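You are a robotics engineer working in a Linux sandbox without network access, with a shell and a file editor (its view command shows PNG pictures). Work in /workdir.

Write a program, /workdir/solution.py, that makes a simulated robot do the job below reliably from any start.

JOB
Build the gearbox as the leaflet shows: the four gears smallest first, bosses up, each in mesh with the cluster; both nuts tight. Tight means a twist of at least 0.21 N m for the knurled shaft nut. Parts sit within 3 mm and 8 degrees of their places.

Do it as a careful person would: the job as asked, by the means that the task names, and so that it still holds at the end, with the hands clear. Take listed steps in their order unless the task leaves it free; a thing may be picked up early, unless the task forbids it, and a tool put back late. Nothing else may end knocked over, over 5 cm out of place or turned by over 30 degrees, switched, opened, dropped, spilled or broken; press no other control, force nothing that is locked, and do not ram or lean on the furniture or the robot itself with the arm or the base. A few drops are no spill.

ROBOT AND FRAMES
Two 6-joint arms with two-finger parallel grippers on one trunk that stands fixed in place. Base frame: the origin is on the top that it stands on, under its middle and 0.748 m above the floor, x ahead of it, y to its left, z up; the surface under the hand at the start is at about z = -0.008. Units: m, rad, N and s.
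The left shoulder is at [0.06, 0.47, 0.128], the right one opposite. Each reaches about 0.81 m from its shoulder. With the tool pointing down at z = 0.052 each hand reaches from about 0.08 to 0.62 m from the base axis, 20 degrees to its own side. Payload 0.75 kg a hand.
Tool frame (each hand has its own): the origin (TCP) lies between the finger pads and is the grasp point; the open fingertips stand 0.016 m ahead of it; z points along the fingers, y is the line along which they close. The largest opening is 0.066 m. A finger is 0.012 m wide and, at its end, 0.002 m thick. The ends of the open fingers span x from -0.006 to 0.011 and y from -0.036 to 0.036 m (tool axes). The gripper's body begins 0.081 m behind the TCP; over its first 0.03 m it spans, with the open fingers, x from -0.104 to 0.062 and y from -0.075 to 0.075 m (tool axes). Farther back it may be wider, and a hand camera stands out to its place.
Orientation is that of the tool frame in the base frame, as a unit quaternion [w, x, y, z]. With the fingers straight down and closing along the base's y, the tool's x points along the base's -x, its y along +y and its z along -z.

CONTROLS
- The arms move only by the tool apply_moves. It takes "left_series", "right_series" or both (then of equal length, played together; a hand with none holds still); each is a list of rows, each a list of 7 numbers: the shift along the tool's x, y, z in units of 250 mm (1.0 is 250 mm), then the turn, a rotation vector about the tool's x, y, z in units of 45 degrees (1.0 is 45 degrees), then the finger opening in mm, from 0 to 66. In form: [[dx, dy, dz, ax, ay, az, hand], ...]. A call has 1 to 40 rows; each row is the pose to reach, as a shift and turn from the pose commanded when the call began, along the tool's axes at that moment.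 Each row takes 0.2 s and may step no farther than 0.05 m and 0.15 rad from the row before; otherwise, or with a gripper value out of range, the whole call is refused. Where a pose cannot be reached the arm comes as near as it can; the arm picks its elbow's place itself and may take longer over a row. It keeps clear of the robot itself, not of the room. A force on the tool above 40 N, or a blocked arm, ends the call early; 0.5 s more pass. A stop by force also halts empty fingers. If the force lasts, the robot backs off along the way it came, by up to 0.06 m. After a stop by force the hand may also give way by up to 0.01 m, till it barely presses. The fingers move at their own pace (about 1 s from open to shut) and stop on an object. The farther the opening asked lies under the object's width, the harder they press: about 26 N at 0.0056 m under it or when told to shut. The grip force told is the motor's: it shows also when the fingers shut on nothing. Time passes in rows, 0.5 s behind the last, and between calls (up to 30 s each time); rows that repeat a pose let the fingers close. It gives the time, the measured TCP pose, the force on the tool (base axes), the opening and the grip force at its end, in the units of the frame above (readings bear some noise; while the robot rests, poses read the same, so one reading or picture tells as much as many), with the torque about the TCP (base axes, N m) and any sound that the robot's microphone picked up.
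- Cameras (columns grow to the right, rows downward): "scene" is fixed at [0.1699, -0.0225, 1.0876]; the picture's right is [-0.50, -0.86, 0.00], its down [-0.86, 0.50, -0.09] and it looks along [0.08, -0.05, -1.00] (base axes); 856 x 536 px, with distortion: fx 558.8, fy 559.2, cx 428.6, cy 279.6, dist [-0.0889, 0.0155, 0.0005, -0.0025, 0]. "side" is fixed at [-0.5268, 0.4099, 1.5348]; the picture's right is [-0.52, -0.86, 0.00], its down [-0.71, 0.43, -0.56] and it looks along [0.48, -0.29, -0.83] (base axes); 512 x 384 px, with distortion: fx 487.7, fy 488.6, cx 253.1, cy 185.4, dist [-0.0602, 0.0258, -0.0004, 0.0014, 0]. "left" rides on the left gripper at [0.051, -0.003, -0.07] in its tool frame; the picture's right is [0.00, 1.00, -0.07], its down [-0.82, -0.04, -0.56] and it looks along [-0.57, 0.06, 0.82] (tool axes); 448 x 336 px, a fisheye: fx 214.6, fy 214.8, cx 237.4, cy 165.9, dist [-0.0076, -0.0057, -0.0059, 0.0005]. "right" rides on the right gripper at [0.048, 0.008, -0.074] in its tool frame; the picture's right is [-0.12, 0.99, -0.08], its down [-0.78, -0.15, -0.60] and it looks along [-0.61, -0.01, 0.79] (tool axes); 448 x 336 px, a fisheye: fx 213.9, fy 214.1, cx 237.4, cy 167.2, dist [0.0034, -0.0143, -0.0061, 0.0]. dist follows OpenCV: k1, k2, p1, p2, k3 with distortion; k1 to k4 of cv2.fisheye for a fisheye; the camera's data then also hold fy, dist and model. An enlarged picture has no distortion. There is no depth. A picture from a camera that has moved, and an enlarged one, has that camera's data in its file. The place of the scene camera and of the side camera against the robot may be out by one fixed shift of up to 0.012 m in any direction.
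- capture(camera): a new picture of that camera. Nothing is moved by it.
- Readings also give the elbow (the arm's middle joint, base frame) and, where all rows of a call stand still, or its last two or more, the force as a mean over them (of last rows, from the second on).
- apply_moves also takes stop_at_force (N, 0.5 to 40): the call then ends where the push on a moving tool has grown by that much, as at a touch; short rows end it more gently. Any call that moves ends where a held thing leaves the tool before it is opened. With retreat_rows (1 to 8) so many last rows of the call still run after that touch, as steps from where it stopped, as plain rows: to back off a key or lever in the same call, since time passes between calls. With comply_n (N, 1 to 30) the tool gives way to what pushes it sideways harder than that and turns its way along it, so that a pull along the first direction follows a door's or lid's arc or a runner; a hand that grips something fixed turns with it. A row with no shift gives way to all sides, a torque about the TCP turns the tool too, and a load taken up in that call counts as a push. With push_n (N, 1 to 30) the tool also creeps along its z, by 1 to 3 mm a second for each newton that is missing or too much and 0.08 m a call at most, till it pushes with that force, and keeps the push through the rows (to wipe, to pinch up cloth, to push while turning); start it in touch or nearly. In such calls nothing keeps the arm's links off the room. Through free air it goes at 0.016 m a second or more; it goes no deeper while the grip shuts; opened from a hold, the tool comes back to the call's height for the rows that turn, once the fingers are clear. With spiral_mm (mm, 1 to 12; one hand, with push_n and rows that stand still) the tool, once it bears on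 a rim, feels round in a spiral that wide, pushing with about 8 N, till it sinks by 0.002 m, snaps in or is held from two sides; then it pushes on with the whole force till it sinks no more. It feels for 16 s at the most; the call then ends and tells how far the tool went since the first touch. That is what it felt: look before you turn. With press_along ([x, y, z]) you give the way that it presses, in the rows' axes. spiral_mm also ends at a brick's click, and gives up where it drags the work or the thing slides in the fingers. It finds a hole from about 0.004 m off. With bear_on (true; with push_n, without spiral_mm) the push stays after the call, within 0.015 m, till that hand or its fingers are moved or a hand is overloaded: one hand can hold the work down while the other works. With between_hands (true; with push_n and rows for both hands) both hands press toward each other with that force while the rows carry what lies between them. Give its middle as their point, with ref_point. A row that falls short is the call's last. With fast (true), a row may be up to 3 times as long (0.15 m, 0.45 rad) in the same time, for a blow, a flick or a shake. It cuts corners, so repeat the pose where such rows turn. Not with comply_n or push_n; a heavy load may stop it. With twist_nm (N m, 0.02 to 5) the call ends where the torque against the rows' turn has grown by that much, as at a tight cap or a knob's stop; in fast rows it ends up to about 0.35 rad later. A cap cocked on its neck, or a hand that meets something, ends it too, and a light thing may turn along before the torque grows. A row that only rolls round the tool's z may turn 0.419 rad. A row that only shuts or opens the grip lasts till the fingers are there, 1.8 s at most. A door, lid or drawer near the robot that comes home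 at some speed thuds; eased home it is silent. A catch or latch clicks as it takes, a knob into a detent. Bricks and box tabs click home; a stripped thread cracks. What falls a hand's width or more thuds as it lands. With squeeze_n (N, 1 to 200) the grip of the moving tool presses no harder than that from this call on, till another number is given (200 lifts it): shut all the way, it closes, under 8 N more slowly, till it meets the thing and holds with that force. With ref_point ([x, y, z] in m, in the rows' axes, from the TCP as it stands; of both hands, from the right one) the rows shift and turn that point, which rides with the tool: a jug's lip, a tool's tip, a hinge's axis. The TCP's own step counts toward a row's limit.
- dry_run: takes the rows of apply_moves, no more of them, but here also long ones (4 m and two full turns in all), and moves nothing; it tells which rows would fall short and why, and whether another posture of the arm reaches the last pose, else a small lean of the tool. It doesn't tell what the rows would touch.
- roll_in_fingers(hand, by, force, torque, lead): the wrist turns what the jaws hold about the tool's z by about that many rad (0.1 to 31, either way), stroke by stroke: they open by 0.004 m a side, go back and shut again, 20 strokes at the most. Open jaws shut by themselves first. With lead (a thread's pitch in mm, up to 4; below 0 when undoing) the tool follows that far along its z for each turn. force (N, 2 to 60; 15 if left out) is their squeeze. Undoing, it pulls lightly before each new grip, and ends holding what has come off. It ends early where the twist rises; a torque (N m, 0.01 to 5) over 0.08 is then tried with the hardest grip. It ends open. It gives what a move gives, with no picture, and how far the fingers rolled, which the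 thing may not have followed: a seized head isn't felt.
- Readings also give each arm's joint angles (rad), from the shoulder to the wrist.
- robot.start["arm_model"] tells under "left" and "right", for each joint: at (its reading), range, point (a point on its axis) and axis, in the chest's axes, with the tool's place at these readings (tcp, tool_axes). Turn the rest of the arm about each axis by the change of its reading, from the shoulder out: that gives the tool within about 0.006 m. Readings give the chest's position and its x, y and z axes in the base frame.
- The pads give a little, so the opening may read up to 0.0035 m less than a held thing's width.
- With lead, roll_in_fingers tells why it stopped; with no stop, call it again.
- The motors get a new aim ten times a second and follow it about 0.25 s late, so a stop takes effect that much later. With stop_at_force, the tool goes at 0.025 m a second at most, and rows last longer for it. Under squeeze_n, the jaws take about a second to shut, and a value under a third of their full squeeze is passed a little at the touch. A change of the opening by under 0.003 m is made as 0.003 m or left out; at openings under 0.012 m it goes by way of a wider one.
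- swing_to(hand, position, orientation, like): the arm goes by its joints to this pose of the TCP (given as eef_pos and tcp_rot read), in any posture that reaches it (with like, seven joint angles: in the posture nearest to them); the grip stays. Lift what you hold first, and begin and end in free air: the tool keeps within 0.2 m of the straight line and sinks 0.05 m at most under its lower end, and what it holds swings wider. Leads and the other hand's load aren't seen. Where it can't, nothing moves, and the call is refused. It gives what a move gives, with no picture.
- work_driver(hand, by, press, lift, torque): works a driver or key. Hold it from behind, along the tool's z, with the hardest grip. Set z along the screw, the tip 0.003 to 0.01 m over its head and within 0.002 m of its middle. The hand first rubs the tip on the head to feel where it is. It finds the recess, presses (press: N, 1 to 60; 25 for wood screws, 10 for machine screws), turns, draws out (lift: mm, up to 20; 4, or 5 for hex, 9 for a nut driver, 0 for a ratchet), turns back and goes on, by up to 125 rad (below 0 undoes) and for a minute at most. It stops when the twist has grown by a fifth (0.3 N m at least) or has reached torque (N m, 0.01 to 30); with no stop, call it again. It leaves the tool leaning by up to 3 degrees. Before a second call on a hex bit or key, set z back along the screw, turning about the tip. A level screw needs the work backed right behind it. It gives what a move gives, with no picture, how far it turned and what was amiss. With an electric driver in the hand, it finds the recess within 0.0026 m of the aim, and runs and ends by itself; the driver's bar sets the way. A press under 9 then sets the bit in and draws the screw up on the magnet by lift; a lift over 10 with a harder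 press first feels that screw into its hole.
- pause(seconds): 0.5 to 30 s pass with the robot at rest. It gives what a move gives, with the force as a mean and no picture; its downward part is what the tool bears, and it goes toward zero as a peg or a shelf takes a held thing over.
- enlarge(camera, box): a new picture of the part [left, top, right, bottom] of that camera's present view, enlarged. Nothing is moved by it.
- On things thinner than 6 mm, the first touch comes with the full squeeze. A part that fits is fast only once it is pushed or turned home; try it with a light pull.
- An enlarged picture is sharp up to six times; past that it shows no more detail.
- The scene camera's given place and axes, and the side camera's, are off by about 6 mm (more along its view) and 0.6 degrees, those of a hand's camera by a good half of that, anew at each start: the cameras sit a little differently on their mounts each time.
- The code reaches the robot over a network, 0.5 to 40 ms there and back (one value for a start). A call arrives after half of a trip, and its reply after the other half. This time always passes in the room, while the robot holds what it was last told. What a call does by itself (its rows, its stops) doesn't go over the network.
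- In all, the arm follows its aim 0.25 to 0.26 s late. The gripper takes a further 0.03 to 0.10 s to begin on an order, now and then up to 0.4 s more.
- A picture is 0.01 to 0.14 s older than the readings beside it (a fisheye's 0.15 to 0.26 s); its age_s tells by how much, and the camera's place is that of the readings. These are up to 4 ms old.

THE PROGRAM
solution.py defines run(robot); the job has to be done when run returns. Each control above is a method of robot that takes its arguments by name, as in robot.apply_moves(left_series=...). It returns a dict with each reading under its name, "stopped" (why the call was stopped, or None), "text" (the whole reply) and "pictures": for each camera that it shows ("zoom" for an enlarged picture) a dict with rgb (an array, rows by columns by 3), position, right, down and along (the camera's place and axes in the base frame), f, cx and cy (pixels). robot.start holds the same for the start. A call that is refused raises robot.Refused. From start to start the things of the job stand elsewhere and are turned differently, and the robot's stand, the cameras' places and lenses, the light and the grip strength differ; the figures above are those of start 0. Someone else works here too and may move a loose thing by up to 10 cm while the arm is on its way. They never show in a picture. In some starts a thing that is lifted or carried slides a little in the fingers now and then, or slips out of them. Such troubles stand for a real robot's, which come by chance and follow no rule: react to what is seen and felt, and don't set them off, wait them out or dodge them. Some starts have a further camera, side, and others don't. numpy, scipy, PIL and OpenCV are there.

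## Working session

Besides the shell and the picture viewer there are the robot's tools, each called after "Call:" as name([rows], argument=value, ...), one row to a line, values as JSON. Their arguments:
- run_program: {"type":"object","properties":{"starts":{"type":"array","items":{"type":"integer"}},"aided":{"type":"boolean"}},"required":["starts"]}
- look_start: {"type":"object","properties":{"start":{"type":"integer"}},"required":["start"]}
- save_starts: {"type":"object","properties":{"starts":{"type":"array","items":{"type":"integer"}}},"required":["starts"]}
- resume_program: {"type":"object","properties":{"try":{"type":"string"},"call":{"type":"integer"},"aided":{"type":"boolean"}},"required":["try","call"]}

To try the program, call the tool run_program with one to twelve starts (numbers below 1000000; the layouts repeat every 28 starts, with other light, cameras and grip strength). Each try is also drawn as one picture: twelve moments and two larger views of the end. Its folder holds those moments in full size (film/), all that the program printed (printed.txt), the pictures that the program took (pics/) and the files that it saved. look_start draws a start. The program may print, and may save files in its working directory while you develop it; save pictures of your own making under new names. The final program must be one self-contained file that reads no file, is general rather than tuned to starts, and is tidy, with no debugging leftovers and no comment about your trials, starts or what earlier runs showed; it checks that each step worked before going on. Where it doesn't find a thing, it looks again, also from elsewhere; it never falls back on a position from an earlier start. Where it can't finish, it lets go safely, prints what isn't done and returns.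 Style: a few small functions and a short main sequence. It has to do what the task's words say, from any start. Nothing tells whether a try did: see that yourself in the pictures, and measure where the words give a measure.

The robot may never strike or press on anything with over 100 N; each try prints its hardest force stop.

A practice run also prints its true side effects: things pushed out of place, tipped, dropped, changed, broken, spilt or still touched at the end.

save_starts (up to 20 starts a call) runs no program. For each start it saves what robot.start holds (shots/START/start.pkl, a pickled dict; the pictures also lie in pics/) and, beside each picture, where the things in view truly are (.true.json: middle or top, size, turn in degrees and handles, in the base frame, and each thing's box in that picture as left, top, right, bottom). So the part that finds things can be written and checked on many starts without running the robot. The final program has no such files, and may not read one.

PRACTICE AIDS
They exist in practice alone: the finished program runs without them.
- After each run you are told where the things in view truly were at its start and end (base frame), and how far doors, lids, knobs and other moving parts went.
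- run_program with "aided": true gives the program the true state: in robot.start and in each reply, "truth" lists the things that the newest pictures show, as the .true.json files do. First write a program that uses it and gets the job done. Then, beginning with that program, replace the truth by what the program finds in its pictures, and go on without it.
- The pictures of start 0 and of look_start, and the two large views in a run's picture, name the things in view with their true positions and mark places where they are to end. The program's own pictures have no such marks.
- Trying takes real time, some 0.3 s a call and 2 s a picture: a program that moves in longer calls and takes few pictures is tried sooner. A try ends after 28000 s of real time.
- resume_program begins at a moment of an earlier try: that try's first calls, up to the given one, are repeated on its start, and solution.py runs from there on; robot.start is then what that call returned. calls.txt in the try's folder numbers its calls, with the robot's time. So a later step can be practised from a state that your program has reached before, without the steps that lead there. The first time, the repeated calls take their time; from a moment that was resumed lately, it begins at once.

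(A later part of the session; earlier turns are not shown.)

```bash
cd /workdir/dev && cat p5_job.py
```

```text
# ---------------------------------------------------------------- looking with the hands

SEATED = 2.5 * MM
LOOKOUTS = [(0.17, 0.08), (0.13, 0.25), (0.40, 0.10), (0.40, 0.32), (0.33, 0.52)]


def look_round(arm, place, radius):
    """Views of a place from three sides, taken high over it."""
    bearing, views = heading(place - arm.shoulder), []
    arm.opening = WIDE_OPEN
    for turn, tilt in ((-60, 10), (0, 0), (70, 10)):
        yaw = bearing + turn * DEG
        arm.travel(arm.lifted(pointing_down(place - 25 * MM * level_way(yaw), yaw, tilt * DEG)))
        views.append(arm.close_up(place, radius))
    return views


def look_out(kit, arm):
    """Views of the bench on an arm's own side."""
    views = []
    for x, y in LOOKOUTS:
        place = np.array([x, y * arm.outward, kit.bench.z])
        arm.travel(arm.lifted(pointing_down(place + UP * 0.22, heading(place - arm.shoulder), -10 * DEG)))
        views.append(arm.close_up(place, 0.17))
    return views


def examine(kit, arm, shape, sighting):
    """Finds out at what height along the line of a sighting a part lies, and at what slant."""
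    lid = frame(UP * shape.height * kit.unit)
    top = sighting.pose @ lid
    highest = 130 if norm(gap(kit.plate, top)[:2]) < 0.1 else 45
    tops = [meet_level(sighting.eye, top[:3, 3] - sighting.eye, kit.bench.z + (shape.height + rise) * kit.unit)
            for rise in range(0, highest, 5)]
    views = look_round(arm, tops[len(tops) // 2], (shape.radius + 15 + highest / 3) * kit.unit)
    slants = [np.zeros(3)] + [level_way(way * DEG) * slant * DEG for slant in (12, 24) for way in range(0, 360, 45)]
    yaws = heading(top[:3, 0]) + (np.zeros(1) if shape.round else np.arange(-6, 7, 2) * DEG)

    def agreement(place, slant):
        searches = [Search(view, shape, kit.unit, frame(place, slant) @ inv(lid), 6 * MM, 0.9 * MM, yaws) for view in views]
        searches[0].score = np.mean([search.score for search in searches], axis=0)
        return searches[0].best(1 - 0.2 * norm(slant))

    best = best_of(agreement(place, slant) for place, slant in product(tops, slants))
    fitted, _ = fit_edges(views, apply(inv(lid), shape.edges(kit.unit)), best.pose @ lid,
                          [2 * MM, 2 * MM, 3 * MM, 5 * DEG, 5 * DEG, 2 * DEG, 0])
    best.pose = fitted @ inv(lid)
    log('  examine', f'{best.score:.2f}', best.pose[:3, 3] * 1e3, best.pose[:2, 2] / DEG, [shot(f'examine{i}', v, apply(best.pose, shape.edges(kit.unit))) for i, v in enumerate(views)])  #D
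    if best.pose[2, 3] < kit.bench.z + 2.5 * MM:
        best.pose = frame([*best.pose[:2, 3], kit.bench.z], UP * heading(best.pose[:3, 0]))
    return best


def find(kit, arms, part):
    """Looks for a part whose place is not known: with the scene camera, then with each hand."""
    for arm in arms:
        arm.park()
    kit.bench.photograph()
    kit.map_clutter()
    decoys = []
    for scout in (None, *arms):
        views = look_out(kit, scout) if scout else [kit.bench.view]
        for _ in range(3):
            sighting = kit.spot(part, views, (0, 20, 35) if scout else (0, 35, 70, 105), decoys)
            log('  candidate', f'{sighting.score:.2f}', sighting.pose[:3, 3] * 1e3)  #D
            if sighting.score < 0.28:
                break
            closer = examine(kit, nearest(arms, sighting.pose[:3, 3]), part.shape, sighting)
            if closer.score > 0.45:
                part.pose = closer.pose
                return
            decoys.append(sighting.pose)
    raise Setback('it is nowhere to be seen')


def inspect(kit, arm, part):
    """Measures the place of a part under the hand."""
    view = arm.close_up(apply(part.pose, UP * part.shape.height / 2 * kit.unit), part.shape.radius * kit.unit + 15 * MM)
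    shape = part.shape.seen_from(view, part.pose, kit.unit)
    yaws = [0] if shape.round else np.arange(-20, 21, 2) * DEG
    sighting = Search(view, shape, kit.unit, part.pose, 15 * MM, 0.5 * MM, yaws).best()
    edges = shape.plain().edges(kit.unit)
    fitted, _ = fit_edges([view], edges, sighting.pose, [MM, MM, 0, 0, 0, 2 * DEG, 0])
    log('  inspect', f'{sighting.score:.2f}', gap(part.pose, fitted)[:2] * 1e3, shot('inspect', view, apply(fitted, edges)))  #D
    if sighting.score < 0.38:
        part.pose, part.lost_at = None, part.pose
        raise Setback('it is not where it was seen')
    part.pose = fitted


def behind_fingers(arm, view, points):
    """Which points the fingers hide in a hand's view."""
    eye, points = apply(inv(arm.pose), view.pose[:3, 3]), apply(inv(arm.pose), points)
    hidden = np.zeros(len(points), bool)
    for side, depth in product((-1, 1), (0, 3 * MM, 6 * MM, 15 * MM, 30 * MM)):
        share = (side * (arm.width / 2 + depth) - eye[1]) / (points[:, 1] - eye[1] + 1e-9)
        x, _, z = (eye + share[:, None] * (points - eye)).T
        back = FINGERTIP + MM - z
        hidden |= (0 < share) & (share < 1.05) & (back > max(0, 2 * depth - 12 * MM)) & (abs(x - 3 * MM) < 6 * MM + back / 4)
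    return hidden


def sense_grip(kit, grip, part):
    """The pose of the held part in the tool frame."""
    arm, shape, upright = grip.arm, part.shape.plain(), frame(turn=UP * grip.yaw)
    feel(kit, arm, part.shape)
    meant = arm.pose @ inv(grip.tool(kit, part.shape, upright)) @ upright
    view = arm.close_up(apply(meant, UP * (shape.height * 0.7 - 2) * kit.unit), (shape.radius + 9) * kit.unit)
    shape, pivot = shape.seen_from(view, meant, kit.unit), frame(UP * (shape.height - 4) * kit.unit)
    sway = 12 if part.shape in (CLUSTER, BRIDGE) else 0
    sighting = best_of(Search(view, shape, kit.unit, meant @ pivot @ frame(UP * slide * MM, (0, lean * DEG, 0)) @ inv(pivot),
                              np.array([9, 3]) * MM, (0.6 if sway else 0.35) * MM).best(1 - abs(slide) / 150)
                       for slide in np.arange(-9, 5, 3 if sway else 1.5) for lean in np.arange(-sway, sway + 1, 1.5))
    edges = shape.edges(kit.unit)
    edges = edges[~behind_fingers(arm, view, apply(sighting.pose, edges[:, 0]))]
    fitted, _ = fit_edges([view], apply(inv(pivot), edges), sighting.pose @ pivot,
                          [2 * MM, 1 * MM, 2 * MM, sway / 24 * DEG, sway / 4 * DEG, 2 * DEG, 0])
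    pose = fitted @ inv(pivot)
    log('  held', f'{sighting.score:.2f} w {(arm.width - shape.width * kit.unit) * 1e3:.1f}', (untwist(inv(meant) @ pose) * [1e3, 1e3, 1e3, 57.3, 57.3, 57.3])[:5 if sway else 3], shot('held', view, apply(pose, edges)))  #D
    if sighting.score < 0.3:
        raise Setback('it sits askew in the fingers')
    return inv(arm.pose) @ pose @ frame(turn=UP * -untwist(inv(meant) @ pose)[5] * shape.round)


def sense_plate(kit, arm, view, screen=None, radius=0.0):
    """By how much the plate seems shifted to an arm in its present posture; a held disc may screen a part of it."""
    top = kit.on_shaft(0, STUD_TOP)
    edges = np.concatenate([kit.outline, apply(kit.plate, np.concatenate(STUDS) * kit.unit)])
    edges, eye = edges[~behind_fingers(arm, view, edges[:, 0])], view.pose[:3, 3]
    if screen is not None:
        edges = edges[norm(meet_level(eye, edges[:, 0] - eye, screen[2]) - screen, axis=1) > radius]
    edges = apply(inv(top), edges)
    fitted, _ = fit_edges([view], edges, top, [0.4 * MM, 0.4 * MM, 0.4 * MM, 0.1 * DEG, 0.1 * DEG, 0.1 * DEG, 0])
    log('  plate', gap(top, fitted)[:3] * 1e3, shot('plate', view, apply(fitted, edges)))  #D
    return fitted @ inv(top)


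def sense_seat(kit, part):
    """Looks for a part along its shaft from the side, and notes its pose. Tells whether it sits on its seat."""
    grip, arm, seat = part.grip, part.grip.arm, kit.on_shaft(part.shaft, part.seat)
    back = level_way(grip.yaw) * (55 - 70 * np.sin(grip.tilt)) * MM
    arm.opening = WIDE_OPEN
    arm.travel(arm.lifted(pointing_down(seat[:3, 3] - back, grip.yaw, grip.tilt)))
    shift = sense_plate(kit, arm, arm.picture())
    view = arm.close_up(kit.on_shaft(part.shaft, (part.seat + STUD_TOP) / 2)[:3, 3], 70 * MM)
    view.pose = inv(shift) @ view.pose
    shape = part.shape.plain().seen_from(view, seat, kit.unit)
    sighting = best_of(Search(view, shape, kit.unit, raised(seat, rise * kit.unit), 4 * MM, 0.6 * MM).best(1 - rise / 400)
                       for rise in range(0, STUD_TOP + 3 - part.seat, 3))
    top = apply(seat, UP * shape.height * kit.unit)
    ray = apply(sighting.pose, UP * shape.height * kit.unit) - sighting.eye
    miss = sighting.eye + ray * norm((top - sighting.eye)[:2]) / norm(ray[:2]) - top
    log('  seat', f'{sighting.score:.2f}', miss * 1e3, shot('seat', view, apply(sighting.pose, shape.edges(kit.unit))))  #D
    if sighting.score < 0.25 or part.shape is SHIM and boss_is_bare(kit, view, seat):
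        part.pose, part.grip, part.lost_at = None, None, seat
        raise Setback('it is not on its shaft')
    part.pose = raised(seat, miss[2])
    return norm(miss) < SEATED * (1.4 if part.shape is NUT else 1)


def boss_is_bare(kit, view, seat):
    """Whether the inner edge of the coloured ring shows on the gear under a seat."""
    log('  bare', Search(view, Shape([loop(0, 13.1)], 14, 0), kit.unit, seat, 2 * MM, 0.5 * MM).best().score)  #D
    return Search(view, Shape([loop(0, 13.1)], 14, 0), kit.unit, seat, 2 * MM, 0.5 * MM).best().score > 0.5


# ---------------------------------------------------------------- handling

def feel(kit, arm, shape):
    if abs(arm.width - shape.width * kit.unit + 1.3 * MM) > 2.7 * MM:
        raise Setback('it is not between the fingers')


def take_hold(kit, grip, part):
    arm, shape = grip.arm, part.shape
    tool = grip.tool(kit, shape, part.pose)
    tool = raised(tool, max(0, kit.bench.z - 3 * MM - apply(tool, (0, 0, FINGERTIP))[2]))
    arm.grip(shape.width * kit.unit + 14 * MM)
    arm.descend(frame(part.pose[:3, 2] * (shape.height - shape.tips + 6) * kit.unit) @ tool, 1.7 * MM)
    if shape.tips < 0:
        arm.move(tool, stride=0.006, touching=True)
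    else:
        arm.descend(tool, 1.7 * MM)
    log('  at grip', gap(arm.pose, tool)[:3] * 1e3)  #D
    arm.grip(0)
    feel(kit, arm, shape)


def let_go(kit, arm):
    """Opens the fingers a little and draws the hand straight up, clear of the studs where it is near them."""
    arm.grip(min(max(arm.width, 20 * MM) + 12 * MM, WIDE_OPEN) if arm.opening == 0 else arm.opening)
    arm.hanging = 0
    to_top = gap(arm.pose, kit.on_shaft(0, STUD_TOP + 35))
    arm.move(raised(arm.pose, max(to_top[2], 5 * MM) if norm(to_top[:2]) < 60 * MM else HOVER), stride=0.02)


def pick_up(kit, grip, part):
    arm = grip.arm
    arm.opening = WIDE_OPEN
    arm.travel(raised(grip.tool(kit, part.shape, part.pose), HOVER))
    inspect(kit, arm, part)
    take_hold(kit, grip, part)
    part.pose, arm.hanging = None, max(0, part.shape.tips) * kit.unit
    arm.move(raised(arm.pose, HOVER))


def set_down(kit, grip, part, spot):
    arm, tool = grip.arm, grip.tool(kit, part.shape, spot)
    tool = raised(tool, max(0, -part.shape.tips) * kit.unit)
    arm.travel(raised(tool, HOVER))
    arm.descend(raised(tool, 14 * MM), 3 * MM)
    arm.move(raised(tool, -2 * MM), stride=0.005, touching=True)
    part.pose = frame(spot[:3, 3], UP * yaw_of(tool))
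    let_go(kit, arm)


def sink(arm, held, seat, goal, meshing=False):
    """Lowers the held part along its shaft to a height over its seat. Tells whether it got there.

    Where it catches it is lifted a little and turned by a third of a tooth, and, unless it is teeth that catch, jiggled.
    """
    def at(height, aside=(0, 0, 0)):
        return frame(aside + UP * height) @ seat @ inv(held)

    catches = 0
    while catches < 14:
        height = (inv(seat) @ arm.pose @ held)[2, 3]
        if height < goal + 2.2 * MM:
            return True
        aim = max(goal, height - 15 * MM) - 3 * MM
        arm.move(at(aim), stride=0.006, touching=True)
        offset = gap(seat, arm.pose @ held)[:3]
        log('  sink', f'{aim * 1e3:.0f}', offset * 1e3, '' if offset[2] < aim + 8 * MM else 'caught')  #D
        if offset[2] < max(goal + 2.2 * MM, (height + aim) / 2):
            seat = frame(np.r_[offset[:2] * max(0, 1 - 1.5 * MM / norm(offset[:2])), 0]) @ seat
            continue
        catches, height = catches + 1, offset[2]
        seat = seat @ frame(turn=UP * 2.7 * DEG * meshing * (1 if catches < 8 else -1))
        star = [level_way(catches + corner * 6 * np.pi / 7) * (1.5 + (catches - 1) % 3) * MM for corner in range(7)]
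        asides = [np.zeros(3)] + (star + [np.zeros(3)] if height > 9 * MM or not meshing else [])
        arm.move(at(height + 6 * MM), *(at(max(goal - 3 * MM, height - 6 * MM), aside) for aside in asides),
                 stride=0.003, touching=True)
        log('  hop', gap(seat, arm.pose @ held)[:3] * 1e3)  #D
    return False


def slide_down(kit, part, held, seat):
    """Takes a part that is held on or over its shaft as far down as the hand can follow, and lets it go."""
    arm = part.grip.arm
    lowest = THREAD_TOP if part.shape is NUT else lowest_hold(part) + (6 if part.shape is SHIM else 0)
    if not sink(arm, held, seat, (lowest - part.seat) * kit.unit, part.shape.loops is BOSS):
        raise Setback('it catches on its shaft')
    if part.shape is NUT:
        arm.roll(STROKE / 2 - max(0, arm.joints[5]), 0.25, twist_nm=0.15)
    let_go(kit, arm)


def thread_on(kit, grip, part):
    arm, tool = grip.arm, grip.tool(kit, part.shape, kit.on_shaft(part.shaft, STUD_TOP))
    arm.travel(raised(tool, 20 * MM))
    part.grip, held = grip, sense_grip(kit, grip, part)
    shift = sense_plate(kit, arm, arm.picture(), apply(arm.pose @ held, UP * 5 * MM), (part.shape.radius + 4) * kit.unit)
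    top = frame((shift @ kit.on_shaft(part.shaft, STUD_TOP))[:3, 3], UP * yaw_of(tool))
    arm.descend(raised(top, 5 * MM) @ inv(held), 0.9 * MM, held[:3, 3])
    slide_down(kit, part, held, raised(top, (part.seat - STUD_TOP) * kit.unit))


def reseat(kit, part):
    """Grips a part that stands too high on its shaft and takes it farther down."""
    arm, tool = part.grip.arm, part.grip.tool(kit, part.shape, kit.on_shaft(part.shaft, STUD_TOP))
    arm.travel(raised(tool, 15 * MM))
    take_hold(kit, part.grip, part)
    standing = frame(part.pose[:3, 3], UP * yaw_of(tool))
    seat = frame(kit.on_shaft(part.shaft, part.seat)[:3, 3], UP * yaw_of(tool))
    slide_down(kit, part, inv(arm.pose) @ standing, seat)


STROKE = 4.4
TIGHT = 0.3


def pinch_axis(kit, arm, tips, width, roll, squeeze):
    """Closes the fingers round a place on a shaft's axis, with the last joint at a given angle."""
    def centred():
        return pointing_down(tips[:3, 3], yaw_of(arm.pose)) @ frame((-0.7 * MM, 0, -FINGERTIP))

    arm.grip(width * kit.unit + 18 * MM)
    for rolled in (False, True, True, True):
        if norm(gap(arm.pose, centred())[:3] * [1, 1, 0.7]) > (1.6 if rolled else 4) * MM:
            arm.move(centred(), stride=0.01)
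        if not rolled:
            arm.roll(roll - arm.joints[5])
    log('  pinch', gap(arm.pose, centred())[:3] * 1e3)  #D
    arm.grip(0, squeeze)


def over_shaft(kit, arms, part):
    top = kit.on_shaft(part.shaft, STUD_TOP + 35)[:3, 3]
    arm = nearest(arms, top)
    arm.travel(pointing_down(top, heading(top - arm.shoulder)))
    return arm


def centre_shim(kit, arms, part):
    """The boss under the shim is hardly wider than it, so gripping the boss from two sides centres the shim."""
    arm = over_shaft(kit, arms, part)
    for roll in (-0.8, 0.8):
        pinch_axis(kit, arm, kit.on_shaft(part.shaft, part.seat - 4), SHIM.width, roll, 10)
    let_go(kit, arm)


def screw_down(kit, arms, part):
    """Runs a nut down with a light grip; where it stalls, turns it slowly with the hardest grip until it is tight."""
    arm, tips, stalled = over_shaft(kit, arms, part), kit.on_shaft(part.shaft, part.seat + 6), False
    for _ in range(18):
        pinch_axis(kit, arm, tips, NUT.width, -0.6 if stalled else -STROKE / 2, 200 if stalled else 15)
        feel(kit, arm, NUT)
        if stalled and 'torque' in arm.roll(1.15, 0.03, twist_nm=TIGHT):
            part.tight = True
            break
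        stalled = not stalled and bool(arm.roll(STROKE, 0.25, twist_nm=0.15))
        log('  stroke', f'{arm.joints[5]:.1f} w {arm.width * 1e3:.1f}', gap(tips, arm.pose)[:2] * 1e3)  #D
    log('  tight', f'{arm.joints[5]:.2f} w {arm.width * 1e3:.1f}', gap(tips, arm.pose)[:2] * 1e3, arm.robot.last[arm.side + '_ft_torque'], arm.robot.last[arm.side + '_finger_force'])  #D
    let_go(kit, arm)


# ---------------------------------------------------------------- the job

def advance(kit, arms, part):
    """Takes the next step with a part. Tells whether it is seen to be in its place."""
    if part.grip:
        if sense_seat(kit, part) and (part.tight or part.shape is not NUT):
            return True
        if part.shape is NUT:
            screw_down(kit, arms, part)
        elif part.shape is SHIM:
            centre_shim(kit, arms, part)
        else:
            reseat(kit, part)
    elif part.pose is None:
        find(kit, arms, part)
    else:
        take, deliver, spot = plan(kit, arms, part)
        pick_up(kit, take, part)
        if spot is None:
            thread_on(kit, deliver, part)
        else:
            set_down(kit, deliver, part, spot)
    return False


def free_hand(kit, arm, part):
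    """After a setback: lets a part go where it rests or is threaded, and otherwise sets it down on a free spot."""
    arm.grip(0)
    lifted = part.pose is None
    below_top = gap(arm.pose, kit.on_shaft(part.shaft, STUD_TOP + part.shape.tips + 12))[2] > 0
    if arm.holding and lifted and not (part.grip and below_top):
        part.grip = None
        set_down(kit, *way_aside(kit, arm, part))
        return
    if lifted:
        part.lost_at = frame([*arm.pose[:2, 3], kit.bench.z])
    let_go(kit, arm)


def mount(kit, arms, part):
    for _ in range(16):
        try:
            for arm in arms:
                if arm.opening == 0:
                    free_hand(kit, arm, part)
            if advance(kit, arms, part):
                return
        except (Setback, kit.bench.robot.Refused) as setback:
            print(f'{part.name}: {setback}')
            log('SETBACK', str(setback)[:70], [arm.pose[:3, 3] * 1e3 for arm in arms if not arm.parked])  #D
    for arm in arms:
        if arm.opening == 0:
            free_hand(kit, arm, part)
    raise Setback(f'the {part.name} could not be put in its place')


def survey(bench, arms):
    """Calibrates the arms and finds the plate and the parts."""
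    for arm in arms:
        arm.park()
    bench.photograph()
    calibrate(bench, arms)
    kit = Kit(bench)
    kit.spot_plate()
    kit.measure_plate(look_round(nearest(arms, kit.plate[:3, 3]), kit.on_shaft(0, 70)[:3, 3], 0.1))
    kit.spot_parts()
    kit.map_clutter()
    return kit


def run(robot):
    robot = Rec(robot)  #D
    bench = Bench(robot)
    arms = left, right = Arm(robot, 'left', bench), Arm(robot, 'right', bench)
    left.other, right.other = right, left
    missing = [part.name for part in leaflet_order()]
    try:
        kit = survey(bench, arms)
        for part in kit.parts:
            checkpoint(part.name, kit, arms)  #D
            mount(kit, arms, part)
            missing.remove(part.name)
        print('The gearbox is built.')
    except (Setback, robot.Refused) as setback:
        print(f'Stopped: {setback}. Not done: {", ".join(missing)}.')
    for arm in arms:
        arm.park()
    log('END', missing, robot.clock); robot.capture(camera='scene')  #D
```

```bash
cd /workdir/dev && cat rec.py && cat resume.py && ls /workdir /workdir/dev && df -h /workdir | tail -1
```

```text
# ---- development recorder ----
import pickle as _pk, time as _tm, os as _os
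np.set_printoptions(precision=1, suppress=True, linewidth=200)
_log = open('log.txt', 'w'); _state = {}
def log(*a): print(f"[{_state['rec'].n:3d}]" if _state else '', *a, file=_log, flush=True)
def shot(name, view, edges, size=360):
    """Overlay picture, and the view's pose for offline work."""
    _os.makedirs('ov', exist_ok=True); n = _state['rec'].n
    p = view.project(edges.mean(1)); k = size / max(view.size)
    im = cv2.resize(view.colour, None, fx=k * 2, fy=k * 2, interpolation=cv2.INTER_CUBIC).clip(0, 255).astype(np.uint8)
    for q in np.clip((p + .5) * k * 2 - .5, -99, 9999): cv2.circle(im, tuple((q * 16).astype(int).tolist()), 16, (0, 255, 0), -1, cv2.LINE_AA, 4)
    cv2.imwrite(f'ov/{n:04d}_{name}.jpg', im[..., ::-1])
    with open('views.pkl', 'ab') as f: _pk.dump((n, name, view.pose), f)
    return ''
def checkpoint(name, kit, arms):
    log('=====', name, _state['rec'].clock)
    plain = lambda o: {k: v for k, v in o.__dict__.items() if isinstance(v, (float, int, bool, str, tuple, type(None))) or isinstance(v, np.ndarray) and v.size < 5e5}
    with open('state.pkl', 'ab') as f: _pk.dump((_state['rec'].n, name, plain(kit), plain(kit.bench), [plain(p) for p in kit.parts], [plain(a) for a in arms]), f)
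class Rec:
    def __init__(s, robot):
        s._r, s.start, s.Refused, s.n, s.clock = robot, robot.start, robot.Refused, 0, 0
        s._f = open('calls.pkl', 'wb'); s._dump('start', {}, robot.start, 0); _state['rec'] = s
    def _dump(s, name, kw, r, dt):
        r = dict(r); r['pictures'] = {c: {k: v for k, v in p.items() if k != 'rgb'} for c, p in r.get('pictures', {}).items()}
        _pk.dump((s.n, name, kw, r, dt), s._f); s._f.flush()
    def __getattr__(s, name):
        def call(**kw):
            t = _tm.time(); s.n += 1
            try: r = getattr(s._r, name)(**kw)
            except s.Refused as e:
                s._dump(name, kw, {'refused': str(e)}, 0); log('REFUSED', name, e); raise
            s._dump(name, kw, r, _tm.time() - t); s.last = r; s.clock = r.get('clock', s.clock)
            odd = {k: v for k, v in r.items() if v is not None and not k.startswith(('left_', 'right_', 'left joints', 'right joints', 'chest', 'text', 'pict', 'truth', 'clock', 'taken')) and 'times' not in k and not k.startswith(('stops so', 'stopped in'))}
            if odd: log('   ..', name, odd)
            return r
        return call

def restore(robot, folder, name):
    import pickle
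    from PIL import Image
    folder = '/workdir/runs/' + folder
    first = pickle.load(open(folder + '/calls.pkl', 'rb'))[3]
    for c, p in first['pictures'].items():
        p['rgb'] = np.array(Image.open(f'{folder}/pics/000_{c}.png').convert('RGB'))
    now, robot.start = robot.start, first
    f = open(folder + '/state.pkl', 'rb')
    while True:
        n, nm, K, B, P, A = pickle.load(f)
        if nm == name: break
    bench = Bench(robot); bench.__dict__.update(B)
    arms = [Arm(robot, side, bench) for side in ('left', 'right')]
    kit = Kit(bench); kit.__dict__.update(K); kit.spots = level_grid(bench.LOW, bench.HIGH, bench.z, MM)[::3, ::3]
    for p, d in zip(kit.parts, P): p.__dict__.update({k: v for k, v in d.items() if k in ('pose', 'mounted')})
    now = robot.pause(seconds=0.5)
    for a, d in zip(arms, A):
        a.__dict__.update(d); a.note(now); a.opening = 0 if now[f'{a.side}_finger_force'] > 5 else a.width
        a.parked = abs(a.pose[1, 3]) > 0.65
    return kit, arms
/workdir:
__pycache__
dev
pics
runs
shots
solution.py
start0

/workdir/dev:
base_2.pkl
base_28.pkl
build.sh
exp1.py
exp2.py
exp3.py
exp4.py
h1.py
h2.py
kin0.py
lib.py
meas.py
meas2.py
meas3.py
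mont.py
o1.txt
o2.txt
old
p1_base.py
p2_arm.py
p3_sight.py
p4_plan.py
p5_job.py
rec.py
reg0.py
reg_0.pkl
reg_2.pkl
reg_5.pkl
resume.py
t1.py
t10.py
t11.py
t12.py
t13.py
t14.py
t15.py
t16.py
t2.py
t3.py
t4.py
t5.py
t6.py
t7.py
t8.py
t9.py
util.py
v1
v9.py
views_2.pkl
views_28.pkl
x1.py
/dev/vda        252G  2.5G   79G   3% /
```

```bash
cd /workdir/dev && (python -m pyflakes ../solution.py 2>&1 | head) ; cat > undef.py <<'E'
import ast,sys,builtins,symtable
src=open('/workdir/solution.py').read()
t=symtable.symtable(src,'s','exec')
g={s.get_name() for s in t.get_symbols() if s.is_assigned() or s.is_imported() or s.is_namespace()}
used=set()
def walk(t):
    for s in t.get_symbols():
        if s.is_referenced() and (s.is_global() or t.get_type()=='module'):
            used.add(s.get_name())
            if s.get_name() not in g and not hasattr(builtins,s.get_name()): print('UNDEF',t.get_name(),s.get_name())
        if t.get_type()=='function' and s.is_local() and not s.is_referenced() and s.get_name() not in('_','self','.0') and not any(s.get_name() in c.get_identifiers() for c in t.get_children()): print('unused local',t.get_name(),s.get_name())
    for c in t.get_children(): walk(c)
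walk(t); print('unused globals',g-used)
E
python undef.py
```

```text
python3.13: No module named pyflakes
unused local slopes step
unused local photograph size
unused local draw grey
unused local play units
unused local line upright
unused local through stride
unused local through turn
unused local errors flaws
unused local loop marks
unused local seen_from eye
unused local errors points
unused local bodies without
unused local hand_points opening
unused local agreement place
unused globals {'run'}
```

Call:
run_program(starts=[56,60,63,64])

```text
start 56: the program ran to its end; ended at 1106 s after 580 calls; force stops 0; side effects: none; picture: runs/018_start56/film.png
truly, at the start (base frame, m): bronze washer middle [0.262, 0.228, 0.029], turned -91.0 degrees; spacer collar middle [0.297, -0.458, -0.001], turned 79.0 degrees; black shim middle [0.265, 0.179, 0.029], turned -86.0 degrees; stepped gear cluster middle [0.183, 0.179, 0.034], turned -127.0 degrees; smallest gear middle [0.349, 0.215, 0.001], turned 64.0 degrees; small gear middle [0.4, -0.454, 0.001], turned -138.0 degrees; large gear middle [0.425, -0.305, 0.001], turned -61.0 degrees; largest gear middle [0.149, -0.16, 0.001], turned 20.0 degrees; bearing bridge middle [0.405, -0.007, -0.002], turned -89.0 degrees; knurled shaft nut middle [0.423, 0.08, -0.001], turned -26.0 degrees; knurled shaft nut middle [0.319, 0.033, -0.001], turned 31.0 degrees; knurled tower cap middle [0.315, 0.318, 0.007], turned -137.0 degrees; throttle slide middle [0.379, 0.365, 0.029], turned -61.0 degrees; leaflet middle [0.604, -0.11, 0.126], turned -79.0 degrees; red choke plunger middle [0.375, 0.412, 0.025], turned -86.0 degrees; orange air filter middle [0.239, 0.424, 0.014], turned -49.0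 degrees
truly, at the end (base frame, m): bronze washer middle [0.296, -0.085, 0.015], turned -53.0 degrees; spacer collar middle [0.301, -0.145, 0.021], turned 131.0 degrees; black shim middle [0.3, -0.145, 0.1], turned -135.0 degrees; stepped gear cluster middle [0.297, -0.085, 0.059], turned -125.0 degrees; smallest gear middle [0.3, -0.145, 0.036], turned 4.0 degrees; small gear middle [0.301, -0.144, 0.054], turned -77.0 degrees; large gear middle [0.3, -0.145, 0.072], turned -18.0 degrees; largest gear middle [0.301, -0.145, 0.09], turned 3.0 degrees; bearing bridge middle [0.299, -0.116, 0.108], turned -87.0 degrees; knurled shaft nut middle [0.297, -0.085, 0.121], turned -160.0 degrees; knurled shaft nut middle [0.3, -0.145, 0.12], turned 1.0 degrees; red fibre gasket middle [0.233, 0.928, 0.019], turned -86.0 degrees; float chamber lid middle [0.293, 0.842, -0.001], turned -86.0 degrees; blue fuel union middle [0.357, 0.869, -0.002], turned 124.0 degrees; slide spring middle [0.32, 0.524, 0.004], turned -105.0 degrees; brass main jet middle [0.369, 0.507, 0.02], turned -86.0 degrees
smallest gear: stopped in row 3 (right hand): the held thing left the tool; the commanded pose is now the measured one
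small gear: stopped in row 5 (right hand): the held thing left the tool; the commanded pose is now the measured one
The gearbox is built.

start 60: the program ran to its end; ended at 415 s after 240 calls; force stops 15, the hardest at 50 N; side effects: none; picture: runs/018_start60/film.png
truly, at the start (base frame, m): bronze washer middle [0.238, 0.353, 0.026], turned -92.0 degrees; spacer collar middle [0.2, 0.167, -0.003], turned -2.0 degrees; black shim middle [0.236, 0.305, 0.026], turned -92.0 degrees; stepped gear cluster middle [0.106, 0.176, 0.031], turned -103.0 degrees; smallest gear middle [0.234, -0.218, -0.001], turned 105.0 degrees; small gear middle [0.37, 0.289, -0.001], turned -160.0 degrees; large gear middle [0.216, -0.418, -0.001], turned -98.0 degrees; largest gear middle [0.128, -0.138, -0.001], turned 125.0 degrees; bearing bridge middle [0.007, 0.238, -0.004], turned 114.0 degrees; knurled shaft nut middle [0.225, -0.129, -0.003], turned -70.0 degrees; knurled shaft nut middle [0.329, -0.017, -0.003], turned 27.0 degrees; leaflet middle [0.544, -0.018, 0.126], turned -84.0 degrees; throttle slide middle [0.368, 0.471, 0.031], turned -67.0 degrees; red choke plunger middle [0.369, 0.523, 0.027], turned -92.0 degrees; knurled tower cap middle [0.242, 0.493, 0.006], turned -39.0 degrees; silver pilot jet middle [0.371, 0.575, 0.024], turned -92.0 degrees
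truly, at the end (base frame, m): bronze washer middle [0.241, 0.037, 0.013], turned -110.0 degrees; spacer collar middle [0.2, 0.167, -0.003], turned -2.0 degrees; black shim middle [0.236, 0.305, 0.026], turned -92.0 degrees; stepped gear cluster middle [0.106, 0.176, 0.031], turned -103.0 degrees; smallest gear middle [0.234, -0.218, -0.001], turned 105.0 degrees; small gear middle [0.37, 0.289, -0.001], turned -160.0 degrees; large gear middle [0.216, -0.418, -0.001], turned -98.0 degrees; largest gear middle [0.128, -0.138, -0.001], turned 125.0 degrees; bearing bridge middle [0.007, 0.238, -0.004], turned 114.0 degrees; knurled shaft nut middle [0.225, -0.129, -0.003], turned -70.0 degrees; knurled shaft nut middle [0.329, -0.017, -0.003], turned 27.0 degrees; orange air filter middle [0.254, 0.611, 0.015], turned -70.0 degrees; brass main jet middle [0.373, 0.628, 0.022], turned -92.0 degrees; silver pilot jet middle [0.371, 0.575, 0.024], turned -92.0 degrees; knurled tower cap middle [0.242, 0.493, 0.006], turned -39.0 degrees; red choke plunger middle [0.369, 0.523, 0.027], turned -92.0 degrees
the measured one
bronze washer: stopped in row 3 (left hand): the force on the tool passed its limit at 44 N (the readings are from after the stop); the commanded pose is now the measured one
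bronze washer: stopped in row 3 (left hand): the force on the tool passed its limit at 43 N (the readings are from after the stop); the commanded pose is now the measured one
bronze washer: stopped in row 3 (left hand): the force on the tool passed its limit at 50 N (the readings are from after the stop); the commanded pose is now the measured one
bronze washer: stopped in row 3 (left hand): the force on the tool passed its limit at 40 N (the readings are from after the stop); the commanded pose is now the measured one
bronze washer: stopped in row 3 (left hand): the force on the tool passed its limit at 45 N (the readings are from after the stop); the commanded pose is now the measured one
bronze washer: stopped in row 3 (left hand): the force on the tool passed its limit at 44 N (the readings are from after the stop); the commanded pose is now the measured one
bronze washer: stopped in row 3 (left hand): the force on the tool passed its limit at 46 N (the readings are from after the stop); the commanded pose is now the measured one
bronze washer: stopped in row 3 (left hand): the force on the tool passed its limit at 40 N (the readings are from after the stop); the commanded pose is now the measured one
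bronze washer: stopped in row 2 (left hand): the force on the tool passed its limit at 45 N (the readings are from after the stop); the commanded pose is now the measured one
bronze washer: stopped in row 3 (left hand): the force on the tool passed its limit at 48 N (the readings are from after the stop); the commanded pose is now the measured one
bronze washer: stopped in row 3 (left hand): the force on the tool passed its limit at 43 N (the readings are from after the stop); the commanded pose is now the measured one
bronze washer: stopped in row 3 (left hand): the force on the tool passed its limit at 43 N (the readings are from after the stop); the commanded pose is now the measured one
bronze washer: stopped in row 3 (left hand): the force on the tool passed its limit at 49 N (the readings are from after the stop); the commanded pose is now the measured one
Stopped: the bronze washer could not be put in its place. Not done: bronze washer, spacer collar, gear cluster, smallest gear, small gear, large gear, largest gear, black shim, bridge, first nut, second nut.

start 63: the program ran to its end; ended at 641 s after 277 calls; force stops 1, the hardest at 46 N; side effects: none; picture: runs/018_start63/film.png
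truly, at the start (base frame, m): bronze washer middle [0.219, 0.282, 0.032], turned -90.0 degrees; spacer collar middle [0.122, 0.145, 0.003], turned -32.0 degrees; black shim middle [0.219, 0.234, 0.032], turned -90.0 degrees; stepped gear cluster middle [0.212, 0.146, 0.037], turned -97.0 degrees; smallest gear middle [0.297, 0.263, 0.005], turned -59.0 degrees; small gear middle [0.382, -0.429, 0.005], turned 86.0 degrees; large gear middle [0.2, -0.264, 0.005], turned -47.0 degrees; largest gear middle [0.334, -0.218, 0.005], turned 20.0 degrees; bearing bridge middle [0.312, 0.111, 0.002], turned -31.0 degrees; knurled shaft nut middle [0.173, -0.413, 0.003], turned 166.0 degrees; knurled shaft nut middle [0.359, -0.069, 0.003], turned -56.0 degrees; throttle slide middle [0.345, 0.409, 0.035], turned -65.0 degrees; knurled tower cap middle [0.292, 0.359, 0.012], turned -134.0 degrees; red choke plunger middle [0.344, 0.458, 0.031], turned -90.0 degrees; leaflet middle [0.521, 0.046, 0.128], turned -87.0 degrees; silver pilot jet middle [0.344, 0.508, 0.028], turned -90.0 degrees
truly, at the end (base frame, m): bronze washer middle [0.241, -0.064, 0.019], turned 150.0 degrees; spacer collar middle [0.122, 0.145, 0.003], turned -32.0 degrees; black shim middle [0.219, 0.234, 0.032], turned -90.0 degrees; stepped gear cluster middle [0.212, 0.146, 0.037], turned -97.0 degrees; smallest gear middle [0.297, 0.263, 0.005], turned -59.0 degrees; small gear middle [0.382, -0.429, 0.005], turned 86.0 degrees; large gear middle [0.2, -0.264, 0.005], turned -47.0 degrees; largest gear middle [0.334, -0.218, 0.005], turned 20.0 degrees; bearing bridge middle [0.312, 0.111, 0.002], turned -31.0 degrees; knurled shaft nut middle [0.173, -0.413, 0.003], turned 166.0 degrees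; knurled shaft nut middle [0.359, -0.069, 0.003], turned -56.0 degrees; float chamber lid middle [0.252, 0.844, 0.003], turned -42.0 degrees; slide spring middle [0.318, 0.599, 0.01], turned -38.0 degrees; orange air filter middle [0.25, 0.507, 0.02], turned -109.0 degrees; brass main jet middle [0.343, 0.558, 0.026], turned -90.0 degrees; silver pilot jet middle [0.344, 0.508, 0.028], turned -90.0 degrees
bronze washer: it catches on its shaft
bronze washer: it is not on its shaft
bronze washer: it is not between the fingers
bronze washer: it is not between the fingers
bronze washer: it is not between the fingers
bronze washer: it is not between the fingers
bronze washer: it is not between the fingers
bronze washer: it is not between the fingers
bronze washer: it is not between the fingers
bronze washer: it is not where it was seen
bronze washer: it is not where it was seen
bronze washer: it is not where it was seen
Stopped: the bronze washer could not be put in its place. Not done: bronze washer, spacer collar, gear cluster, smallest gear, small gear, large gear, largest gear, black shim, bridge, first nut, second nut.

start 64: the program ran to its end; ended at 761 s after 502 calls; force stops 0; side effects: none; picture: runs/018_start64/film.png
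truly, at the start (base frame, m): bronze washer middle [0.242, 0.262, 0.033], turned -90.0 degrees; spacer collar middle [0.383, -0.407, 0.003], turned 26.0 degrees; black shim middle [0.241, 0.214, 0.033], turned -90.0 degrees; stepped gear cluster middle [0.132, 0.035, 0.038], turned -115.0 degrees; smallest gear middle [0.244, -0.466, 0.005], turned 131.0 degrees; small gear middle [0.417, 0.212, 0.005], turned -88.0 degrees; large gear middle [0.366, -0.256, 0.005], turned -87.0 degrees; largest gear middle [0.248, -0.28, 0.005], turned -48.0 degrees; bearing bridge middle [0.17, 0.363, 0.002], turned 33.0 degrees; knurled shaft nut middle [0.098, -0.223, 0.003], turned 153.0 degrees; knurled shaft nut middle [0.132, -0.098, 0.003], turned -143.0 degrees; leaflet middle [0.57, -0.149, 0.125], turned -85.0 degrees; knurled tower cap middle [0.319, 0.344, 0.011], turned -34.0 degrees; throttle slide middle [0.368, 0.391, 0.034], turned -65.0 degrees; red choke plunger middle [0.368, 0.438, 0.03], turned -90.0 degrees; silver pilot jet middle [0.368, 0.486, 0.027], turned -90.0 degrees
truly, at the end (base frame, m): bronze washer middle [0.255, -0.053, 0.019], turned -106.0 degrees; spacer collar middle [0.255, -0.111, 0.025], turned 75.0 degrees; black shim middle [0.254, -0.112, 0.102], turned -123.0 degrees; stepped gear cluster middle [0.255, -0.053, 0.062], turned -119.0 degrees; smallest gear middle [0.255, -0.111, 0.04], turned -170.0 degrees; small gear middle [0.255, -0.111, 0.057], turned -113.0 degrees; large gear middle [0.255, -0.111, 0.075], turned -56.0 degrees; largest gear middle [0.255, -0.111, 0.092], turned -27.0 degrees; bearing bridge middle [0.17, 0.363, 0.002], turned 33.0 degrees; knurled shaft nut middle [0.098, -0.223, 0.003], turned 153.0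 degrees; knurled shaft nut middle [0.132, -0.098, 0.003], turned -143.0 degrees; orange air filter middle [0.222, 0.537, 0.019], turned -40.0 degrees; float chamber lid middle [0.315, 0.873, 0.004], turned -90.0 degrees; slide spring middle [0.274, 0.509, 0.009], turned -139.0 degrees; brass main jet middle [0.368, 0.534, 0.025], turned -90.0 degrees; blue fuel union middle [0.38, 0.896, 0.003], turned 120.0 degrees
bridge: it is not between the fingers
bridge: stopped in row 10 (left hand): the arm was blocked (arm near the robot's body); the commanded pose is now the measured one
bridge: it is not between the fingers
bridge: stopped in row 11 (left hand): the arm was blocked (arm near the robot's body); the commanded pose is now the measured one
bridge: it is not between the fingers
bridge: stopped in row 11 (left hand): the arm was blocked (arm near the robot's body); the commanded pose is now the measured one
bridge: it is not between the fingers
bridge: stopped in row 10 (left hand): the arm was blocked (arm near the robot's body); the commanded pose is now the measured one
bridge: it is not between the fingers
bridge: stopped in row 11 (left hand): the arm was blocked (arm near the robot's body); the commanded pose is now the measured one
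bridge: it is not between the fingers
bridge: stopped in row 11 (left hand): the arm was blocked (arm near the robot's body); the commanded pose is now the measured one
bridge: it is not between the fingers
bridge: stopped in row 11 (left hand): the arm was blocked (arm near the robot's body); the commanded pose is now the measured one
bridge: it is not between the fingers
bridge: stopped in row 11 (left hand): the arm was blocked (arm near the robot's body); the commanded pose is now the measured one
Stopped: the bridge could not be put in its place. Not done: bridge, first nut, second nut.
```

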